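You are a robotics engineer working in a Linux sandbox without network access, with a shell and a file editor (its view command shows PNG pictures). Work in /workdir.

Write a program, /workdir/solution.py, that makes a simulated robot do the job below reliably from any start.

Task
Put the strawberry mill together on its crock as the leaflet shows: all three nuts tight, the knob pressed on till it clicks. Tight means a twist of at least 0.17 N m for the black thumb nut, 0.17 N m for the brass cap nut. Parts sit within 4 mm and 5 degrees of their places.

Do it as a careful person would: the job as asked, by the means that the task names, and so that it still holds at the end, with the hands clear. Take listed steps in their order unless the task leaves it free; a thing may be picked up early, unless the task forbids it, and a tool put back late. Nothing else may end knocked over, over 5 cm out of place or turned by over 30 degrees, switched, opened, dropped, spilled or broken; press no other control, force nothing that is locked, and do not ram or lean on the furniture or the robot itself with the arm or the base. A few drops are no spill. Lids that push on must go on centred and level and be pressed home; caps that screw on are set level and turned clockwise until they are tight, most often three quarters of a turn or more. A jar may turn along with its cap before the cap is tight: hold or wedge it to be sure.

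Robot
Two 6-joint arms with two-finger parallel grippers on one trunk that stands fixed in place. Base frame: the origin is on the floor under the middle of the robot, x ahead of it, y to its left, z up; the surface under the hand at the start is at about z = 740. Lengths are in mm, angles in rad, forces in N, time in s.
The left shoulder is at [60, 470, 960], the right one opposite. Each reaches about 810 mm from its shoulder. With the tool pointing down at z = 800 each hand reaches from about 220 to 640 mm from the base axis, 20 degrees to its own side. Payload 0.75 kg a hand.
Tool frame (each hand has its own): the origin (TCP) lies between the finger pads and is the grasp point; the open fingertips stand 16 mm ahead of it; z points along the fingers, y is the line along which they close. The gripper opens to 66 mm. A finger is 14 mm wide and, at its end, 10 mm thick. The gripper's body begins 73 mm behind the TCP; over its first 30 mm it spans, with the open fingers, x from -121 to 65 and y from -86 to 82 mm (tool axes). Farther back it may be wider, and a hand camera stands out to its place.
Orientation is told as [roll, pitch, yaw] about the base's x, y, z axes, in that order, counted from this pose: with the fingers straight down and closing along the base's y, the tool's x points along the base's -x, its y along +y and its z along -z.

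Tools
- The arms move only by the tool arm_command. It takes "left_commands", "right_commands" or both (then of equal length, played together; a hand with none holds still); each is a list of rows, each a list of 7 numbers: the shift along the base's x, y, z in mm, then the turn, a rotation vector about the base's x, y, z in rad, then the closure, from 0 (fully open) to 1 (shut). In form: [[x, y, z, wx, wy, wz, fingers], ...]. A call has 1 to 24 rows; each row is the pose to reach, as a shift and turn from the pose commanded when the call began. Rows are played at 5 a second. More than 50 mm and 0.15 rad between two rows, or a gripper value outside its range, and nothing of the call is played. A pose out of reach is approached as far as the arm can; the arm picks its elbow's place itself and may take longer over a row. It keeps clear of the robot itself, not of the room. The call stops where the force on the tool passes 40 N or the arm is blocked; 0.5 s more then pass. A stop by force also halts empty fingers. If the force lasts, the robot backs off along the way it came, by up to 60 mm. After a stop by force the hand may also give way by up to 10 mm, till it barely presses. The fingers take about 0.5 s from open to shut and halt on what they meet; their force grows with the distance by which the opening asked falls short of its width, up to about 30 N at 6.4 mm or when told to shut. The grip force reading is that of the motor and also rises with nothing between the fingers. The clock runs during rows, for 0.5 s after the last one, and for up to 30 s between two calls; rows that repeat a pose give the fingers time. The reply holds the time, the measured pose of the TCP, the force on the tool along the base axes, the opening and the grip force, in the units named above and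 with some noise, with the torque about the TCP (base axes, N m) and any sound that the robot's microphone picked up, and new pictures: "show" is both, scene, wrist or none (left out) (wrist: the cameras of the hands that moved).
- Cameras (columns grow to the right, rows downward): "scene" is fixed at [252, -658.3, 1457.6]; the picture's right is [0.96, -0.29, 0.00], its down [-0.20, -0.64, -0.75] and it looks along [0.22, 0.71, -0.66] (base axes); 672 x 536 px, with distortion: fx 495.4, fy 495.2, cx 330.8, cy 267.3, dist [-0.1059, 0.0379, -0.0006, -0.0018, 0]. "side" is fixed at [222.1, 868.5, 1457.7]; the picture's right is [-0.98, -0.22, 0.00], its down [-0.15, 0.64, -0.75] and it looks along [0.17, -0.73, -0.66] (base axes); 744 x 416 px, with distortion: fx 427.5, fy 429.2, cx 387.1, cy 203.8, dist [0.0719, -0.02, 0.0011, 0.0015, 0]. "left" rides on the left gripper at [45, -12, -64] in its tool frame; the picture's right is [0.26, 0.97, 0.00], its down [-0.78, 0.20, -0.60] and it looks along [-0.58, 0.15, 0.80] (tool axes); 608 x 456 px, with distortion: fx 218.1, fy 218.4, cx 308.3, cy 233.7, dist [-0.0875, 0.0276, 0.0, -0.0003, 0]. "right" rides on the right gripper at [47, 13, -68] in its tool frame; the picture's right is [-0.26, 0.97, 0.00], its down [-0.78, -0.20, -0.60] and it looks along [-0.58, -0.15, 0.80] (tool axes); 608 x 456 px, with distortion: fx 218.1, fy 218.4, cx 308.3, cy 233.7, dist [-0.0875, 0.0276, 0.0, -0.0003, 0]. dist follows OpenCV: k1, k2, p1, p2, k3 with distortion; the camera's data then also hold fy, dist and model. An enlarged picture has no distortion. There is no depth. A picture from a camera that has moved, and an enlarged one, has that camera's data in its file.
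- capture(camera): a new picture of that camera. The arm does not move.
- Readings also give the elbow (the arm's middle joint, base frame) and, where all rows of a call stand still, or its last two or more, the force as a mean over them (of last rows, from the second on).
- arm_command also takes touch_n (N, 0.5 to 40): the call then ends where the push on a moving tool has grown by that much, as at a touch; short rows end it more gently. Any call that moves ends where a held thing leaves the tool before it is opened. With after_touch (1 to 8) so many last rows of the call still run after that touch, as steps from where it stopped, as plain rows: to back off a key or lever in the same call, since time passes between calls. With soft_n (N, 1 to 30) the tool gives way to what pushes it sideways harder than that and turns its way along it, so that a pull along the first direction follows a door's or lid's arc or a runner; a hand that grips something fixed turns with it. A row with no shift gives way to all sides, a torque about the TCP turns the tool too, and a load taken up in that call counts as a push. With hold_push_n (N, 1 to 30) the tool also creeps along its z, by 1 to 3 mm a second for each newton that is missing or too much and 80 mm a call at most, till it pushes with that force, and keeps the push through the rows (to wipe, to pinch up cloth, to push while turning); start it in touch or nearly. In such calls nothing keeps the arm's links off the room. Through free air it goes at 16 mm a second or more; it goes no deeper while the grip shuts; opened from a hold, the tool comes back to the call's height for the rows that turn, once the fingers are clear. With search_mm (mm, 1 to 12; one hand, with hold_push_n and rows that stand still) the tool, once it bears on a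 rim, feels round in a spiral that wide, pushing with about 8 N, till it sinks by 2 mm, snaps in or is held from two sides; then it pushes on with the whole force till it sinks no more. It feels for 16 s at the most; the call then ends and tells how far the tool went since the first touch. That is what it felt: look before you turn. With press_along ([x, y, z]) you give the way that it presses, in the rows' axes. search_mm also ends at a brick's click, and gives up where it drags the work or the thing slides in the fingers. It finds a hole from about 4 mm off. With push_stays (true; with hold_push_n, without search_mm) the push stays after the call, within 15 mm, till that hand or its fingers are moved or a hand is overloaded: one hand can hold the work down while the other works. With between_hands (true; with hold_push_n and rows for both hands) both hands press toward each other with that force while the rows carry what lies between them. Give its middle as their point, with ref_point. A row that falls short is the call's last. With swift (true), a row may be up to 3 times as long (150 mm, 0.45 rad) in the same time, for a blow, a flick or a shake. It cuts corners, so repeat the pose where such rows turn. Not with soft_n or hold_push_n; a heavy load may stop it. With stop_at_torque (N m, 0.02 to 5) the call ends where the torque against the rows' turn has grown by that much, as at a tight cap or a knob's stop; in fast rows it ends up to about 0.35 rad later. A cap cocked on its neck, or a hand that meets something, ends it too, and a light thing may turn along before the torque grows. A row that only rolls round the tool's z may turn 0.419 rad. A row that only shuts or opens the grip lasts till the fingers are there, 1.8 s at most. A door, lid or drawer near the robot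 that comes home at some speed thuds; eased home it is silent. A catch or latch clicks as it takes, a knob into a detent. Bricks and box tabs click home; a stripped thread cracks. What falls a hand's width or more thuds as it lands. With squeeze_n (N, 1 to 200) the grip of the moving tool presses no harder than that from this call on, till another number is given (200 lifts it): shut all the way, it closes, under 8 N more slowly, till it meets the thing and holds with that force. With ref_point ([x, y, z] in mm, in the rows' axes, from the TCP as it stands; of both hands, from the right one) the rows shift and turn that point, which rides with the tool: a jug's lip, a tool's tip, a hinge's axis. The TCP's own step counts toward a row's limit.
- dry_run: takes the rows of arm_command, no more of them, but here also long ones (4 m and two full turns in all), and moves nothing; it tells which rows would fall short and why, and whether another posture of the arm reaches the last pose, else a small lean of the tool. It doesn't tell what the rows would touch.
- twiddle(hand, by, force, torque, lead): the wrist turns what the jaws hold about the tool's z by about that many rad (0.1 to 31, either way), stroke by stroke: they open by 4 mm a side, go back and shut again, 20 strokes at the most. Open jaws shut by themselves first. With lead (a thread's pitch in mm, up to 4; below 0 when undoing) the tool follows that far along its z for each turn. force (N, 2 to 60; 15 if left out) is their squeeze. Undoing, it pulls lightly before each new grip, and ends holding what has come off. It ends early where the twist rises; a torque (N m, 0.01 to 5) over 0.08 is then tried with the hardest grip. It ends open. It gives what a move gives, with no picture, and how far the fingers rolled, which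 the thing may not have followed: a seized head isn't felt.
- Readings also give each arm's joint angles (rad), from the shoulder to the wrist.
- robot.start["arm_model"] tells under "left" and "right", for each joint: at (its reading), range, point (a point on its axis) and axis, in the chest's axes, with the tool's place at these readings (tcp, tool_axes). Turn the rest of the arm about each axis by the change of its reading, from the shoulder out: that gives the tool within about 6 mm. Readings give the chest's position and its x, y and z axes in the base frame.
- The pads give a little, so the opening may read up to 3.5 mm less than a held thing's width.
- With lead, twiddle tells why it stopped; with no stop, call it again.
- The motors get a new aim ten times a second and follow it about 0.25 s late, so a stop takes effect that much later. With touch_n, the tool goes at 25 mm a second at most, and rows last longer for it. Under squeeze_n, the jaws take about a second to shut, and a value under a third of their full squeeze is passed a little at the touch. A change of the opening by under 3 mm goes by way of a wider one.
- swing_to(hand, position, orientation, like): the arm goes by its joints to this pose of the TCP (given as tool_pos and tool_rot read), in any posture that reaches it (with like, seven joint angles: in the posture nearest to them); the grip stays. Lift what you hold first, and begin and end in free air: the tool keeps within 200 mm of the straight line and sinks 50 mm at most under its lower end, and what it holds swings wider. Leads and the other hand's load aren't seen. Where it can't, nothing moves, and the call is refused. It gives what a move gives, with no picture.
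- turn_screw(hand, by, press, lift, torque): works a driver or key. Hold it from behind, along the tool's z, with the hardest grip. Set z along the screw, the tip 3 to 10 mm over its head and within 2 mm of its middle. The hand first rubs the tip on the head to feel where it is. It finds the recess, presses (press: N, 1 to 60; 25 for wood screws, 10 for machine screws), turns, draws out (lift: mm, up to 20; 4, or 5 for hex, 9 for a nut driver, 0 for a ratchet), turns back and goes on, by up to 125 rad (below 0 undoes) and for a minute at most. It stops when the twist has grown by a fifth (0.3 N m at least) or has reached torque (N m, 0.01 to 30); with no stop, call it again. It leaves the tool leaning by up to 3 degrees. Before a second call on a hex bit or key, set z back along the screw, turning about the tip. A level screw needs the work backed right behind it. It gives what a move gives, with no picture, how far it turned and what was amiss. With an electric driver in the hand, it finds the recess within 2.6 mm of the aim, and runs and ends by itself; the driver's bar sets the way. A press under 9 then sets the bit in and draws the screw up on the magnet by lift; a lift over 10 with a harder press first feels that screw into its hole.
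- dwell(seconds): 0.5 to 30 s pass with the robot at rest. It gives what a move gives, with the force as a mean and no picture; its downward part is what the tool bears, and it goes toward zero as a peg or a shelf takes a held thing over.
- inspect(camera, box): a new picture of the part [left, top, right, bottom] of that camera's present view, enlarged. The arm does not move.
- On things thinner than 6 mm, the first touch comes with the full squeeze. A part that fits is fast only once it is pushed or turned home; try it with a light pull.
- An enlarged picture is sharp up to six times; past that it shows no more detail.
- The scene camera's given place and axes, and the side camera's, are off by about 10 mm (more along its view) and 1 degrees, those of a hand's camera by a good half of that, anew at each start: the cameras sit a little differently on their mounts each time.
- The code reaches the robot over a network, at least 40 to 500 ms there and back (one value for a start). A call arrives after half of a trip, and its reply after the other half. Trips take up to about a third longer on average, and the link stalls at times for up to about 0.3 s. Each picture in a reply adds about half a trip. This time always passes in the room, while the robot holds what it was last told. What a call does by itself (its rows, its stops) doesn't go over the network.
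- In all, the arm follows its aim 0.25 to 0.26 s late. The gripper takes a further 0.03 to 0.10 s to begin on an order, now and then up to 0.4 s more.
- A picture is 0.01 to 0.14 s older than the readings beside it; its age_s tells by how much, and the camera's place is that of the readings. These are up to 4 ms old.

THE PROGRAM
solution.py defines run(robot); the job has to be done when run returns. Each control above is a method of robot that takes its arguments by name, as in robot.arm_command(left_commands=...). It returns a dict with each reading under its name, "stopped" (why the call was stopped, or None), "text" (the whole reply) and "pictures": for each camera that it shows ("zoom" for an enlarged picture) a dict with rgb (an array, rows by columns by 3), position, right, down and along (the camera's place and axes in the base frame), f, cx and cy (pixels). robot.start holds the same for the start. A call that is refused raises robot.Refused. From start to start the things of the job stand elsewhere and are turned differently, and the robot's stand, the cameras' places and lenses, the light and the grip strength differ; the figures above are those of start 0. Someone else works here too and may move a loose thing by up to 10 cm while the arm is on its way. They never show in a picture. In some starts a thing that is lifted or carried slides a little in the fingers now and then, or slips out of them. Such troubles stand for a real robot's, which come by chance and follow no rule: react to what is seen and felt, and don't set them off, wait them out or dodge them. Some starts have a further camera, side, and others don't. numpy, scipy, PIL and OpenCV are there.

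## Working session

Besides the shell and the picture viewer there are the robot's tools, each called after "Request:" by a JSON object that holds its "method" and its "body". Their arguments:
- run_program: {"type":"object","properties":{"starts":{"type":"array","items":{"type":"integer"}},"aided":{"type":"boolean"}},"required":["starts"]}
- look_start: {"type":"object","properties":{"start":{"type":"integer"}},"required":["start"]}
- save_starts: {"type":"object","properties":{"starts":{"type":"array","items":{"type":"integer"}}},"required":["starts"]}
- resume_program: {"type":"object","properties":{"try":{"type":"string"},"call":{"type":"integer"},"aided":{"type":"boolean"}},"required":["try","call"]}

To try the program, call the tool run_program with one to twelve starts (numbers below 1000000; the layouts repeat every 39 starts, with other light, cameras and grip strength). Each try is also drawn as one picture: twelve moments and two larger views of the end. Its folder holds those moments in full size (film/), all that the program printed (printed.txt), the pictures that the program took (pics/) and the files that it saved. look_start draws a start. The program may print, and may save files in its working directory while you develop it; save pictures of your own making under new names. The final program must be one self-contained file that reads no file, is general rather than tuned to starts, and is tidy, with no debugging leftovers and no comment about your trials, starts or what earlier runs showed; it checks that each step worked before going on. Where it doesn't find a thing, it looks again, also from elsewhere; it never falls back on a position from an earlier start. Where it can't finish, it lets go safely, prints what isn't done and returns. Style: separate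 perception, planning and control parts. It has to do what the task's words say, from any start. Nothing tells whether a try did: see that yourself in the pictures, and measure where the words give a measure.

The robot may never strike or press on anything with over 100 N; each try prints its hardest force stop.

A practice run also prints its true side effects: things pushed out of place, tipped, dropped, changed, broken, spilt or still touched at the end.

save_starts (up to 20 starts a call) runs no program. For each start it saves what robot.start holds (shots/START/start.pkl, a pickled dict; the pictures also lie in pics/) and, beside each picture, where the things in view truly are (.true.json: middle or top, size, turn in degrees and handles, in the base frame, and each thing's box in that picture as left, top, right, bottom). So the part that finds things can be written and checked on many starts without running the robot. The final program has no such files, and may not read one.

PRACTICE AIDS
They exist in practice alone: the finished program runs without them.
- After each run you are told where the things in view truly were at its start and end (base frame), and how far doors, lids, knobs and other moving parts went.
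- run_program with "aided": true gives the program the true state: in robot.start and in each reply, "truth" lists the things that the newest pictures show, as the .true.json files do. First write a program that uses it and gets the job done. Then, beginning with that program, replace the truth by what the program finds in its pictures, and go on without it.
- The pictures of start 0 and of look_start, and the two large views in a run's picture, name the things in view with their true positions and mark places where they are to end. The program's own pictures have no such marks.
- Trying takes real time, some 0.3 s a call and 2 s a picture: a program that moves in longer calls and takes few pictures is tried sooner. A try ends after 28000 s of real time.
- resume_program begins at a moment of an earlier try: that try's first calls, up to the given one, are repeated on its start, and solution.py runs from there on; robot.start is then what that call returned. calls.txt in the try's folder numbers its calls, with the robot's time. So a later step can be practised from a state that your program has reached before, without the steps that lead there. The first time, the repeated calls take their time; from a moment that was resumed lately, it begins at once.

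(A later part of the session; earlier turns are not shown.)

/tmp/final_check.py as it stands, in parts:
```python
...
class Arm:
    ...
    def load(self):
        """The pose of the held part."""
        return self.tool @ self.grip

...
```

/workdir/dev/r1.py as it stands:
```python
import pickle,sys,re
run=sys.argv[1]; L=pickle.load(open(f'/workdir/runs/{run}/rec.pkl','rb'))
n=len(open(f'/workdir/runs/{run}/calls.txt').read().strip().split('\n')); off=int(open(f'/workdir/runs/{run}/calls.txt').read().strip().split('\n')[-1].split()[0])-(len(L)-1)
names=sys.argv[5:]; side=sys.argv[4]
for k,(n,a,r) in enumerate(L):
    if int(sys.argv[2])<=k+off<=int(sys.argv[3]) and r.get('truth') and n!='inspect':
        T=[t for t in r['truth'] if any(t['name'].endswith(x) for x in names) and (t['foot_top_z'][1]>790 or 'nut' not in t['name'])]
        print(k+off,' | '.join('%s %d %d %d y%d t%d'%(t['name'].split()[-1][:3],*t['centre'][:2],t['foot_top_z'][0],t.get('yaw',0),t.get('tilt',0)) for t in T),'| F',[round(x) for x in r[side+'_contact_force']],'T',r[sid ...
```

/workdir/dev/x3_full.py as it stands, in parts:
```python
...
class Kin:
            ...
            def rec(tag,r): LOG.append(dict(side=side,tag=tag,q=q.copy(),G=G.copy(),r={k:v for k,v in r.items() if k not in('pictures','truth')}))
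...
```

```bash
cd /workdir; python - <<'E'
import cv2,glob,numpy as np
fs=[glob.glob(f'runs/039_start6/fit{k:04d}*.jpg')[0] for k in (204,208,211,214,215,216)]
ims=[cv2.resize(cv2.imread(f),(440,330)) for f in fs]
cv2.imwrite('view/a.png',np.vstack([np.hstack(ims[:3]),np.hstack(ims[3:])]))
E
python dev/r1.py 039_start6 203 217 left sieve\ disc; python - <<'E'
import pickle
L=pickle.load(open('/workdir/runs/039_start6/rec.pkl','rb'))
for k in (205,206,207,210,212,213): print(k,L[k][2].get('left_tool_pos'),L[k][2].get('left_tool_rot'),L[k][2].get('left_joint angles'))
E
```

```text
203 dis 399 333 771 y156 t0 | F [10, -2, -7] T -0.1 g 11.0 q -2.882
205 dis 399 333 831 y156 t0 | F [-1, 1, -7] T -0.07 g 11.0 q -2.85
206 dis 380 -118 959 y-96 t0 | F [-8, 17, -3] T -0.07 g 10.9 q -0.164
207 dis 382 -118 865 y-95 t1 | F [2, -3, 3] T 0.13 g 10.9 q -0.182
210 dis 381 -118 862 y-95 t1 | F [4, -6, 0] T -0.09 g 10.9 q -0.192
212 dis 380 -120 813 y-95 t1 | F [1, -3, 3] T 0.1 g 10.9 q -0.22
213 dis 381 -119 813 y-95 t0 | F [-1, 3, -1] T -0.04 g 10.9 q -0.208
217 dis 393 -138 799 y-98 t24 | F [1, 1, 13] T -0.41 g 10.9 q -0.848
205 [402.4, 336.6, 850.4] [-0.068, -0.597, -3.098] [0.302, 0.611, 0.0, 1.51, 0.126, 1.609, -2.85]
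206 [376.0, -119.1, 976.0] [0.093, -0.595, -1.262] [1.073, 0.794, 0.0, 0.733, 0.016, 1.012, -0.164]
207 [376.1, -120.2, 882.6] [0.094, -0.604, -1.271] [1.073, 0.841, 0.0, 0.962, 0.026, 0.73, -0.182]
210 [374.9, -119.6, 879.8] [0.094, -0.6, -1.278] [1.073, 0.841, 0.0, 0.97, 0.031, 0.724, -0.192]
212 [372.5, -122.0, 830.6] [0.079, -0.604, -1.276] [1.073, 0.911, 0.0, 1.009, 0.065, 0.616, -0.22]
213 [373.5, -121.1, 829.8] [0.084, -0.601, -1.274] [1.073, 0.913, 0.0, 1.007, 0.052, 0.618, -0.208]
```

View /workdir/view/a.png

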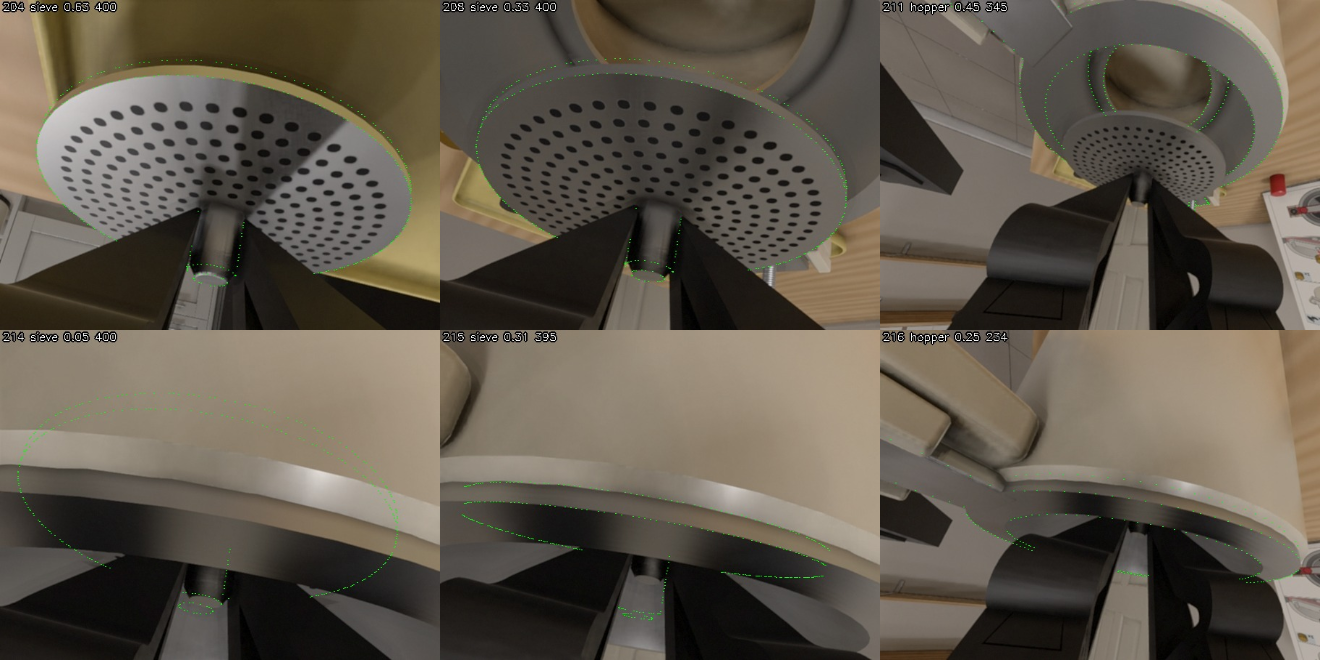

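```bash
cd /workdir; wc -l src/*.py dev/*.py; cat dev/build.sh; cat src/00_head.py src/10_shape.py src/15_parts.py
```

```text
   120 src/00_head.py
   187 src/10_shape.py
   171 src/15_parts.py
   351 src/20_fit.py
   127 src/25_map.py
   123 src/30_kinematics.py
    91 src/32_calibrate.py
   423 src/40_plan.py
   254 src/50_arm.py
   229 src/60_skills.py
   172 src/70_scout.py
   238 src/80_fitting.py
   176 src/85_fastening.py
    90 src/90_job.py
     9 dev/b1.py
    24 dev/b2.py
    19 dev/b3.py
    10 dev/b4.py
     5 dev/b5.py
     9 dev/b6.py
    19 dev/c1.py
    34 dev/c2.py
    11 dev/d0.py
    29 dev/d1.py
    15 dev/d2.py
    18 dev/d3.py
    11 dev/d4.py
    57 dev/e1.py
    32 dev/e10.py
    16 dev/e11.py
    19 dev/e12.py
    31 dev/e13.py
    50 dev/e14.py
    17 dev/e15.py
    48 dev/e16.py
    17 dev/e2.py
    18 dev/e3.py
    55 dev/e4.py
    23 dev/e5.py
    14 dev/e6.py
    10 dev/e7.py
    24 dev/e8.py
    44 dev/e9.py
    11 dev/f1.py
    27 dev/f2.py
    14 dev/f3.py
    44 dev/f4.py
    55 dev/f5.py
    43 dev/f6.py
    13 dev/fr1.py
    23 dev/fr2.py
    14 dev/fr3.py
    13 dev/fr4.py
     7 dev/fr5.py
    18 dev/fr6.py
    15 dev/fr7.py
     7 dev/fr8.py
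    20 dev/g1.py
    31 dev/g2.py
    50 dev/g3.py
    20 dev/g4.py
    69 dev/geo.py
    13 dev/h1.py
    98 dev/harness.py
    41 dev/help.py
    20 dev/k1.py
    38 dev/k2.py
     9 dev/l2.py
     8 dev/l3.py
    10 dev/lay.py
    53 dev/lib.py
    12 dev/m.py
     4 dev/main.py
    17 dev/mont.py
    10 dev/mv.py
     7 dev/off.py
    27 dev/ortho.py
    24 dev/p1.py
    12 dev/picks.py
    21 dev/plan.py
     7 dev/q.py
    11 dev/q2.py
     2 dev/q3.py
     8 dev/r1.py
    19 dev/rec.py
    28 dev/s1.py
    15 dev/s2.py
     8 dev/showlog.py
    22 dev/t1.py
     5 dev/t2.py
    21 dev/t3.py
     7 dev/t4.py
    12 dev/trays.py
     8 dev/truth.py
     9 dev/worlds.py
    39 dev/x1.py
    40 dev/x2.py
   147 dev/x3_full.py
    33 dev/x4.py
     9 dev/x5.py
    56 dev/xlib.py
  4864 total
#!/bin/bash
# build.sh [dev driver ...]: without drivers, the final program (lines marked #dev are left out)
cd /workdir
if [ $# = 0 ]; then cat src/*.py | grep -v '#dev$' > solution.py; else cat src/*.py "$@" > solution.py; fi
python -m py_compile solution.py && wc -l solution.py
"""Assemble the strawberry mill on its crock.

The file has five parts: geometry, the parts' shapes, perception, control and
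planning, followed by the job itself.  Lengths are in mm, angles in rad.  A pose
is a 4 x 4 matrix; a part's frame has its origin in the middle of its underside
and z up.
"""
import collections
import contextlib
import copy
import itertools

import cv2
import numpy as np
from scipy import ndimage
from scipy.spatial import ConvexHull, cKDTree
from scipy.spatial.transform import Rotation

# =============================================================================
# Geometry
# =============================================================================

DEG = np.pi / 180
UP = np.array([0.0, 0.0, 1.0])
FINGERS_DOWN = np.diag([-1.0, 1.0, -1.0])


def unit(v):
    v = np.asarray(v, float)
    return v / np.maximum(np.linalg.norm(v, axis=-1, keepdims=True), 1e-9)


def norm(v):
    return float(np.linalg.norm(v))


def wrap(angle, period=2 * np.pi):
    return (angle + period / 2) % period - period / 2


def turn(vector):
    """Rotation matrix of a rotation vector."""
    return cv2.Rodrigues(np.asarray(vector, float))[0]


def turn_of(matrix):
    """Rotation vector of a rotation matrix."""
    return Rotation.from_matrix(matrix[:3, :3]).as_rotvec()


def about_z(angle):
    return turn([0, 0, angle])


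def turn_between(a, b):
    """The smallest rotation that takes direction a to direction b."""
    a, b = unit(a), unit(b)
    axis = np.cross(a, b)
    return turn(unit(axis) * np.arctan2(norm(axis), a @ b))


def pose(position=(0, 0, 0), rotation=None):
    result = np.eye(4)
    result[:3, 3] = position
    if rotation is not None:
        result[:3, :3] = rotation
    return result


def standing(x, y, z, yaw=0.0):
    return pose((x, y, z), about_z(yaw))


def inverse(frame):
    return pose(-frame[:3, :3].T @ frame[:3, 3], frame[:3, :3].T)


def carry(frame, points):
    """Points given in a frame, expressed in that frame's parent."""
    return np.asarray(points, float) @ frame[:3, :3].T + frame[:3, 3]


def shifted(frame, by):
    return pose(frame[:3, 3] + by, frame[:3, :3])


def turned_about(frame, point, rotation):
    return pose(point + rotation @ (frame[:3, 3] - point), rotation @ frame[:3, :3])


def move_about(centre, vector):
    """The move made of a shift and a turn about centre."""
    rotation = turn(vector[3:])
    return pose(centre + vector[:3] - rotation @ centre, rotation)


def difference(frame, goal, centre):
    """The shift and the turn about centre that take a frame to its goal."""
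    move = goal @ inverse(frame)
    return np.r_[carry(move, centre) - centre, turn_of(move)]


def yaw_of(frame):
    return float(np.arctan2(frame[1, 0], frame[0, 0]))


def tilt_of(frame):
    return float(np.arccos(np.clip(frame[2, 2], -1, 1)))


def heading(angle):
    return np.array([np.cos(angle), np.sin(angle), 0.0])


def bearing(vector):
    return float(np.arctan2(vector[1], vector[0]))


def skew(v):
    return np.array([[0, -v[2], v[1]], [v[2], 0, -v[0]], [-v[1], v[0], 0]])


# =============================================================================
# The parts' shapes
# =============================================================================

# A cue tells how the colour changes from a face across its edge, as a direction
# in (brightness, red over blue, red over green).  Its negative suits a hole.
CUES = np.array([(0, 0, 0), (0, 1, 0), (0, 0, -1), (0, -1, 0), (1, 0, 0), (-1, 0, 0)], float)
PLAIN, COOL, RED, WARM, DARK, BRIGHT = range(6)
SKIN = 0.3


def cue_vectors(cues):
    cues = np.asarray(cues).astype(int)
    return CUES[np.abs(cues)] * np.sign(cues)[..., None]


class Shape:
    """A rigid body as the cameras see it: edges, round walls and solid matter.

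    An edge sample is a row of point, tangent, weight and cue; outlines run anticlockwise.
    """

    def __init__(self, spacing, period=0.0):
        self.spacing = spacing
        self.period = period    # the turn after which it looks the same; 0 if it is round
        self.edges = np.zeros((0, 8))
        self.walls = []
        self.solids = []
        self._grid = self._surface = None
        self._clouds = {}

    @property
    def middle(self):
        return np.r_[np.mean([self.edges[:, 0].min(), self.edges[:, 0].max()]).round(), 0, self.edges[:, 2].mean()]

    def _line(self, a, b, weight, cue, least=1):
        count = max(least, round(norm(b - a) / self.spacing))
        along = (np.arange(count)[:, None] + 0.5) / count
        return np.c_[a + along * (b - a), np.tile([*unit(b - a), weight, cue], (count, 1))]

    def ring(self, radius, z, cue=PLAIN, weight=1.0, at=(0, 0), skip=None):
        """A level circular edge; skip(x, y) marks stretches where there is none."""
        count = max(20, int(2 * np.pi * round(radius) / self.spacing))
        a = (np.arange(count) + 0.5) * 2 * np.pi / count
        x, y, one = at[0] + radius * np.cos(a), at[1] + radius * np.sin(a), np.ones(count)
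        rows = np.c_[x, y, z * one, -np.sin(a), np.cos(a), 0 * one, weight * one, cue * one]
        self.edges = np.vstack([self.edges, rows if skip is None else rows[~skip(x, y)]])

    def path(self, corners, cue=PLAIN, weight=1.0):
        """Straight edges through the given corners."""
        corners = np.asarray(corners, float)
        self.edges = np.vstack([self.edges] + [self._line(a, b, weight, cue) for a, b in zip(corners, corners[1:])])

    def outline(self, corners, z, cue=PLAIN, weight=1.0, closed=True):
        self.path([(x, y, z) for x, y in list(corners) + list(corners[:closed])], cue, weight)

    def wall(self, r0, z0, r1, z1, cue=PLAIN, weight=1.0, at=(0, 0)):
        """A round wall, whose outline depends on the viewpoint."""
        self.walls.append((np.array(at, float), r0, z0, r1, z1, weight, cue))

    def lathe(self, profile, at=(0, 0)):
        """Solid matter: a polygon of (radius, z) turned about an upright axis."""
        profile = np.array(profile, float)
        reach = profile[:, 0].max()
        low = (at[0] - reach, at[1] - reach, profile[:, 1].min())
        high = (at[0] + reach, at[1] + reach, profile[:, 1].max())
        mirrored = np.where(profile[:, :1] == 0, profile - (2, 0), profile)
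        self.solids.append((low, high, lambda x, y, z: within(mirrored, np.hypot(x - at[0], y - at[1]), z)))

    def rod(self, radius, z0, z1, at=(0, 0)):
        self.lathe([(0, z0), (radius, z0), (radius, z1), (0, z1)], at)

    def prism(self, corners, z0, z1, holes=()):
        """Solid matter: a polygon raised from z0 to z1, less round holes (x, y, radius)."""
        corners = np.array(corners, float)

        def inside(x, y, z):
            solid = within(corners, x, y) & (z > z0 + SKIN) & (z < z1 - SKIN)
            for hx, hy, radius in holes:
                solid &= np.hypot(x - hx, y - hy) > radius + SKIN
            return solid
        self.solids.append(((*corners.min(0), z0), (*corners.max(0), z1), inside))

    def hull(self, corners):
        """Solid matter: the convex hull of some corners."""
        corners = np.array(corners, float)
        faces = ConvexHull(corners).equations

        def inside(x, y, z):
            return np.all([a * x + b * y + c * z + d < -SKIN for a, b, c, d in faces], axis=0)
        self.solids.append((corners.min(0), corners.max(0), inside))

    def pin(self, radius, z0, z1, chamfer, weight=1.0, at=(0, 0)):
        """An upright round pin with a chamfered end."""
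        self.wall(radius, z0, radius, z1 - chamfer, PLAIN, weight, at)
        self.ring(radius, z1 - chamfer, PLAIN, weight * 0.6, at)
        self.ring(radius - chamfer, z1, PLAIN, weight * 0.6, at)
        self.rod(radius, z0, z1 - chamfer / 2, at)

    def edges_from(self, eye):
        """All edge samples, with the outlines of round walls as seen from eye."""
        rows = [self.edges]
        for at, r0, z0, r1, z1, weight, cue in self.walls:
            away = eye[:2] - at
            cosine = (r0 + (r1 - r0) * (eye[2] - z0) / (z1 - z0)) / max(norm(away), 1e-6)
            for side in (1, -1) if abs(cosine) < 0.9 else ():
                out = heading(bearing(away) + side * np.arccos(cosine))
                rows.append(self._line((*at, z0) + r0 * out, (*at, z1) + r1 * out, weight, cue * side, 3))
        return np.vstack(rows)

    def grid(self):
        """The solid matter as (lowest corner, cell size, boolean cells)."""
        if self._grid is None:
            low = np.min([s[0] for s in self.solids], axis=0) - 2
            high = np.max([s[1] for s in self.solids], axis=0) + 2
            cell = 0.5 if np.prod(high - low) < 6e5 else 1.0 if np.prod(high - low) < 5e6 else 4.0
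            low, high = low - cell, high + cell
            axes = [np.arange(a, b, cell) + cell / 2 for a, b in zip(low, high)]
            cells = np.zeros([len(a) for a in axes], bool)
            for a, b, inside in self.solids:
                span = [slice(*np.searchsorted(axis, (u, v))) for axis, u, v in zip(axes, a, b)]
                cells[tuple(span)] |= inside(*np.meshgrid(*[x[s] for x, s in zip(axes, span)], indexing='ij'))
            self._grid = low, cell, cells
        return self._grid

    def surface(self):
        """A search tree of points that cover the surface."""
        if self._surface is None:
            low, cell, cells = self.grid()
            index = np.argwhere(cells & ~ndimage.binary_erosion(cells))
            self._surface = cKDTree(low + cell * (index[np.unique(index // 2 @ (1e8, 1e4, 1), return_index=True)[1]] + 0.5))
        return self._surface

    def cloud(self, spacing):
        if spacing not in self._clouds:
            points = self.surface().data
            self._clouds[spacing] = points[np.unique(np.floor(points / spacing) @ (1e8, 1e4, 1), return_index=True)[1]]
        return self._clouds[spacing]

    def contains(self, points):
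        low, cell, cells = self.grid()
        index = np.clip(((points - low) / cell).astype(int), 0, np.array(cells.shape) - 1)
        return cells[index[..., 0], index[..., 1], index[..., 2]]

    def hides(self, points, eye):
        """Which of the points this body hides from eye (all in its own frame)."""
        low, cell, cells = self.grid()
        high = low + cell * np.array(cells.shape)
        ray = unit(eye - points)
        ray[np.abs(ray) < 1e-6] = 1e-6
        a, b = (low - points) / ray, (high - points) / ray
        enter = np.maximum(np.minimum(a, b).max(1), 1.2)
        leave = np.minimum(np.maximum(a, b).min(1), np.linalg.norm(eye - points, axis=1))
        crossing = np.flatnonzero(leave > enter)
        hidden = np.zeros(len(points), bool)
        if len(crossing):
            enter, leave = enter[crossing, None], leave[crossing, None]
            steps = enter + (leave - enter) * np.linspace(0, 1, int((leave - enter).max() / cell / 1.3) + 2)
            hidden[crossing] = self.contains(points[crossing, None] + steps[..., None] * ray[crossing, None]).any(1)
        return hidden


def within(polygon, x, y):
    """Which points lie inside a polygon by more than the skin's depth."""
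    scale = 10
    low = polygon.min(0) - 1
    size = ((polygon.max(0) + 1 - low) * scale).astype(int)
    mask = np.zeros(size[::-1], np.uint8)
    cv2.fillPoly(mask, [np.round((polygon - low) * scale).astype(np.int32)], 1)
    deep = cv2.distanceTransform(mask, cv2.DIST_L2, 3) > SKIN * scale
    column = np.clip(((x - low[0]) * scale).astype(int), 0, size[0] - 1)
    row = np.clip(((y - low[1]) * scale).astype(int), 0, size[1] - 1)
    return deep[row, column]


def rectangle(x0, x1, y0, y1):
    return [(x0, y0), (x1, y0), (x1, y1), (x0, y1)]


def arc(radius, start, end, count, at=(0, 0)):
    return [(at[0] + radius * np.cos(a), at[1] + radius * np.sin(a)) for a in np.linspace(start, end, count)]


def hexagon(across_flats, phase=0.0):
    return arc(across_flats / np.sqrt(3), phase, phase + 300 * DEG, 6)


def crock_shape():
    s = Shape(1.5, np.pi)
    s.ring(69, 105, COOL, skip=lambda x, y: abs(y) < 22)
    s.ring(62.8, 105, -BRIGHT)
    s.wall(69, 8, 69, 100, weight=0.5)
    s.lathe([(0, 0), (63, 0), (69, 6), (69, 105), (65.9, 106), (62.8, 105), (62.8, 6), (0, 6)])
    ridge = [(14.35, 106), (17.35, 110.6), (21.9, 110.5)]
    for k in (1, -1):
        s.path([(k * 101.9, -k * 19, 102.8), (k * 101.9, k * 19, 102.8)], COOL, 2)
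        s.prism(rectangle(k * 64, k * 101.5, -20.6, 20.6), 94, 104.5)
        for j in (1, -1):
            for y, z in ridge:
                s.path([(k * 76.5, j * y, z), (k * 99.5, j * y, z)], weight=2)
            for x in (76, 99.9):
                s.path([(k * x, j * y, z) for y, z in ridge], weight=2)
            s.hull([(k * x, j * y, z) for x in (76, 99.9) for y, z in ridge + [(14.5, 104), (19, 104)]])
    return s


def hopper_shape():
    s = Shape(1.5, np.pi)
    s.ring(68, 49, COOL, skip=lambda x, y: abs(y) < 15)
    s.ring(57.7, 49, -COOL)
    s.ring(46.65, 2.9, COOL)
    s.ring(36.8, 2.9, -COOL)
    s.ring(68, 45.2, weight=0.3, skip=lambda x, y: abs(y) < 15)
    s.lathe([(36.8, 0), (48.7, 0), (60.5, 45.2), (68, 45.2), (68, 49), (57.7, 49), (46.65, 2.9), (36.8, 2.9)])
    for k in (1, -1):
        s.outline([(k * 66.5, -k * 13.3), (k * 99.8, -k * 13.3), (k * 99.8, k * 13.3), (k * 66.5, k * 13.3)],
                  48.6, COOL, closed=False)
        s.prism(rectangle(k * 63, k * 99.8, -13.3, 13.3), 45.2, 48.6)
        s.pin(3, 48.6, 62.8, 0.9, at=(k * STUD_X, 0))
    return s


def sieve_shape():
    s = Shape(0.8)
    s.ring(44.8, 3, COOL)
    s.ring(44.8, 0, weight=0.3)
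    s.rod(44.8, 0, 3)
    s.pin(6, 3, 21, 1.8)
    return s


def paddle_shape():
    s = Shape(0.7, np.pi)
    s.ring(10.3, 24)
    s.wall(10.3, 6, 10.3, 24, weight=0.5)
    s.rod(10.3, 0, 24)
    s.wall(6, 24, 6, 52)
    s.ring(6, 52, weight=0.5)
    s.rod(6, 0, 52)
    corners = hexagon(9.6, -30 * DEG)
    s.outline(corners, 60)
    s.prism(corners, 51, 60)
    for x, y in corners:
        s.path([(x, y, 52), (x, y, 60)])
    s.pin(2.85, 60, 67, 0.8)
    for start in (0, np.pi):
        rim = np.c_[arc(42, start, start + 120.5 * DEG, 13), np.linspace(3, 19, 13)]
        hub = rim * (0.25, 0.25, 1)
        s.path([hub[0], *rim, hub[-1]], DARK)
        for k in range(0, 12, 2):
            patch = np.vstack([rim[k:k + 3], hub[k:k + 3]])
            s.hull(np.vstack([patch - (0, 0, 0.5), patch - (0, 0, 3)]))
    return s


def bar_shape():
    s = Shape(1.0, np.pi)
    holes = [(0, 0, 6.95), (STUD_X, 0, 3.95), (-STUD_X, 0, 3.95)]
    for z, weight in ((6, 1.0), (0, 0.6)):
        for k in (1, -1):
            s.outline([(-k * 100, -k * 12.9), (k * 100, -k * 12.9)], z, RED, 0.4 * weight, closed=False)
            s.outline([(k * 100, -k * 12.9), (k * 100, k * 12.9)], z, RED, 1.5 * weight, closed=False)
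        for x, y, radius in holes:
            s.ring(radius, z, -RED, 1.5, at=(x, y))
    s.prism(rectangle(-100, 100, -13, 13), 0, 6, holes)
    return s


def nut_shape():
    s = Shape(0.5)
    s.ring(12.1, 14, COOL)
    s.ring(3.25, 14, DARK)
    s.wall(12.4, 4.4, 12.4, 13.5, DARK)
    s.ring(12.4, 4.4, DARK, 0.5)
    s.lathe([(0, 0), (8, 0), (8, 4.4), (12.4, 4.4), (12.4, 14), (0, 14)])
    return s


def drum_shape(radius, height, cue):
    """A plain upright cylinder with a chamfered top."""
    s = Shape(0.5)
    s.ring(radius - 1.2, height)
    s.ring(radius, height - 1.2, cue, 0.6)
    s.wall(radius, 0.5, radius, height - 1.2, cue)
    s.ring(radius, 0.5, cue, 0.5)
    s.lathe([(0, 0), (radius, 0), (radius, height - 1.2), (radius - 1.2, height), (0, height)])
    return s


def crank_shape():
    """The origin lies in the hexagon hole, and x points to the pin."""
    s = Shape(0.6, 2 * np.pi)
    half = arc(8.1, 0, 88.6 * DEG, 5, (58.0, 1.1)) + arc(5.25, 88.6 * DEG, np.pi, 5, (-5.9, 5.6))
    corners = half + [(x, -y) for x, y in half[::-1]]
    s.outline(corners, 8, COOL)
    s.outline(corners, 0, weight=0.3)
    s.outline(hexagon(10.35, 30 * DEG), 8, -COOL)
    s.prism(corners, 0, 8, [(0, 0, 5.4)])
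    s.pin(4.0, 8, 26, 1.7, at=(CRANK_ARM, 0))
    return s


def peg_shape(radius, height, chamfer):
    s = Shape(0.25)
    s.pin(radius, 0, height, chamfer)
    return s


def tray_shape(rests):
    """A tray, with x along its long side; rests holds the wooden pieces on it as (outline, height)."""
    s = Shape(3.0, 2 * np.pi)
    s.prism(rectangle(-160, 160, -120, 120), 0, 4)
    for k in (1, -1):
        s.prism(rectangle(k * 153, k * 160, -120, 120), 0, 17)
        s.prism(rectangle(-160, 160, k * 113, k * 120), 0, 17)
    for corners, height in rests:
        s.prism(corners, 0, height)
    return s


def leaflet_shape():
    """The board that leans back; the origin is the middle of its foot."""
    s = Shape(3.0, 2 * np.pi)
    s.hull([(x, y, z) for x, z in ((0, 0), (195, 0), (195, 268), (0, 6)) for y in (-215, 215)])
    return s


def finger_shape(side):
    """One finger of the shut gripper, in the tool's frame; side is the sign of its y."""
    front, rear, outer = (8.35, 0, 16), (-1.55, 0, 16), (8.35, 1.6, 16)
    front_root, rear_root, outer_root = (18.3, 5.3, -35), (-22.4, 5.75, -45), (18.7, 23.9, -35)
    mirror = np.array([1, side, 1.0])
    s = Shape(0.8)
    s.path(np.array([front, rear]) * mirror, weight=3)
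    for a, b, share in ((rear, rear_root, 0.7), (outer, outer_root, 0.6)):
        s.path(np.array([a, a + share * np.subtract(b, a)]) * mirror)
    s.hull(np.array([front, rear, outer, (-1.55, 1.6, 16), front_root, rear_root, outer_root, (-22.4, 26, -45),
                     (21, 7, -44), (21, 26, -44), (18, 7, -60), (18, 26, -60), (-22, 7, -60), (-22, 26, -60)]) * mirror)
    return s


STUD_X = 86.0
CRANK_ARM = 56.0
SHAPES = dict(crock=crock_shape(), hopper=hopper_shape(), sieve=sieve_shape(), paddle=paddle_shape(),
              bar=bar_shape(), nut=nut_shape(), crank=crank_shape(),
              cap=drum_shape(11.5, 17, WARM), knob=drum_shape(11, 34, RED))
SHAPES.update({'left tray': tray_shape([(rectangle(-90, -80, -65, -55), 20)]),
               'right tray': tray_shape([(rectangle(x - 5, x + 5, 0, 100), 16) for x in (-50, 50)]
                                        + [(rectangle(x - 5, x + 5, -85, -35), 16) for x in (65, 95)]),
               'leaflet': leaflet_shape(), 'second nut': SHAPES['nut']})
SHAPES.update({'stud': peg_shape(3, 8.2, 0.9), 'thread': peg_shape(2.85, 7.4, 0.8), 'sieve pin': peg_shape(6, 18, 1.8)})
FINGERS = {side: finger_shape(side) for side in (1, -1)}


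def fingers_at(tool, gap):
    return [Body(shape, tool @ pose((0, side * gap / 2, 0))) for side, shape in FINGERS.items()]
```

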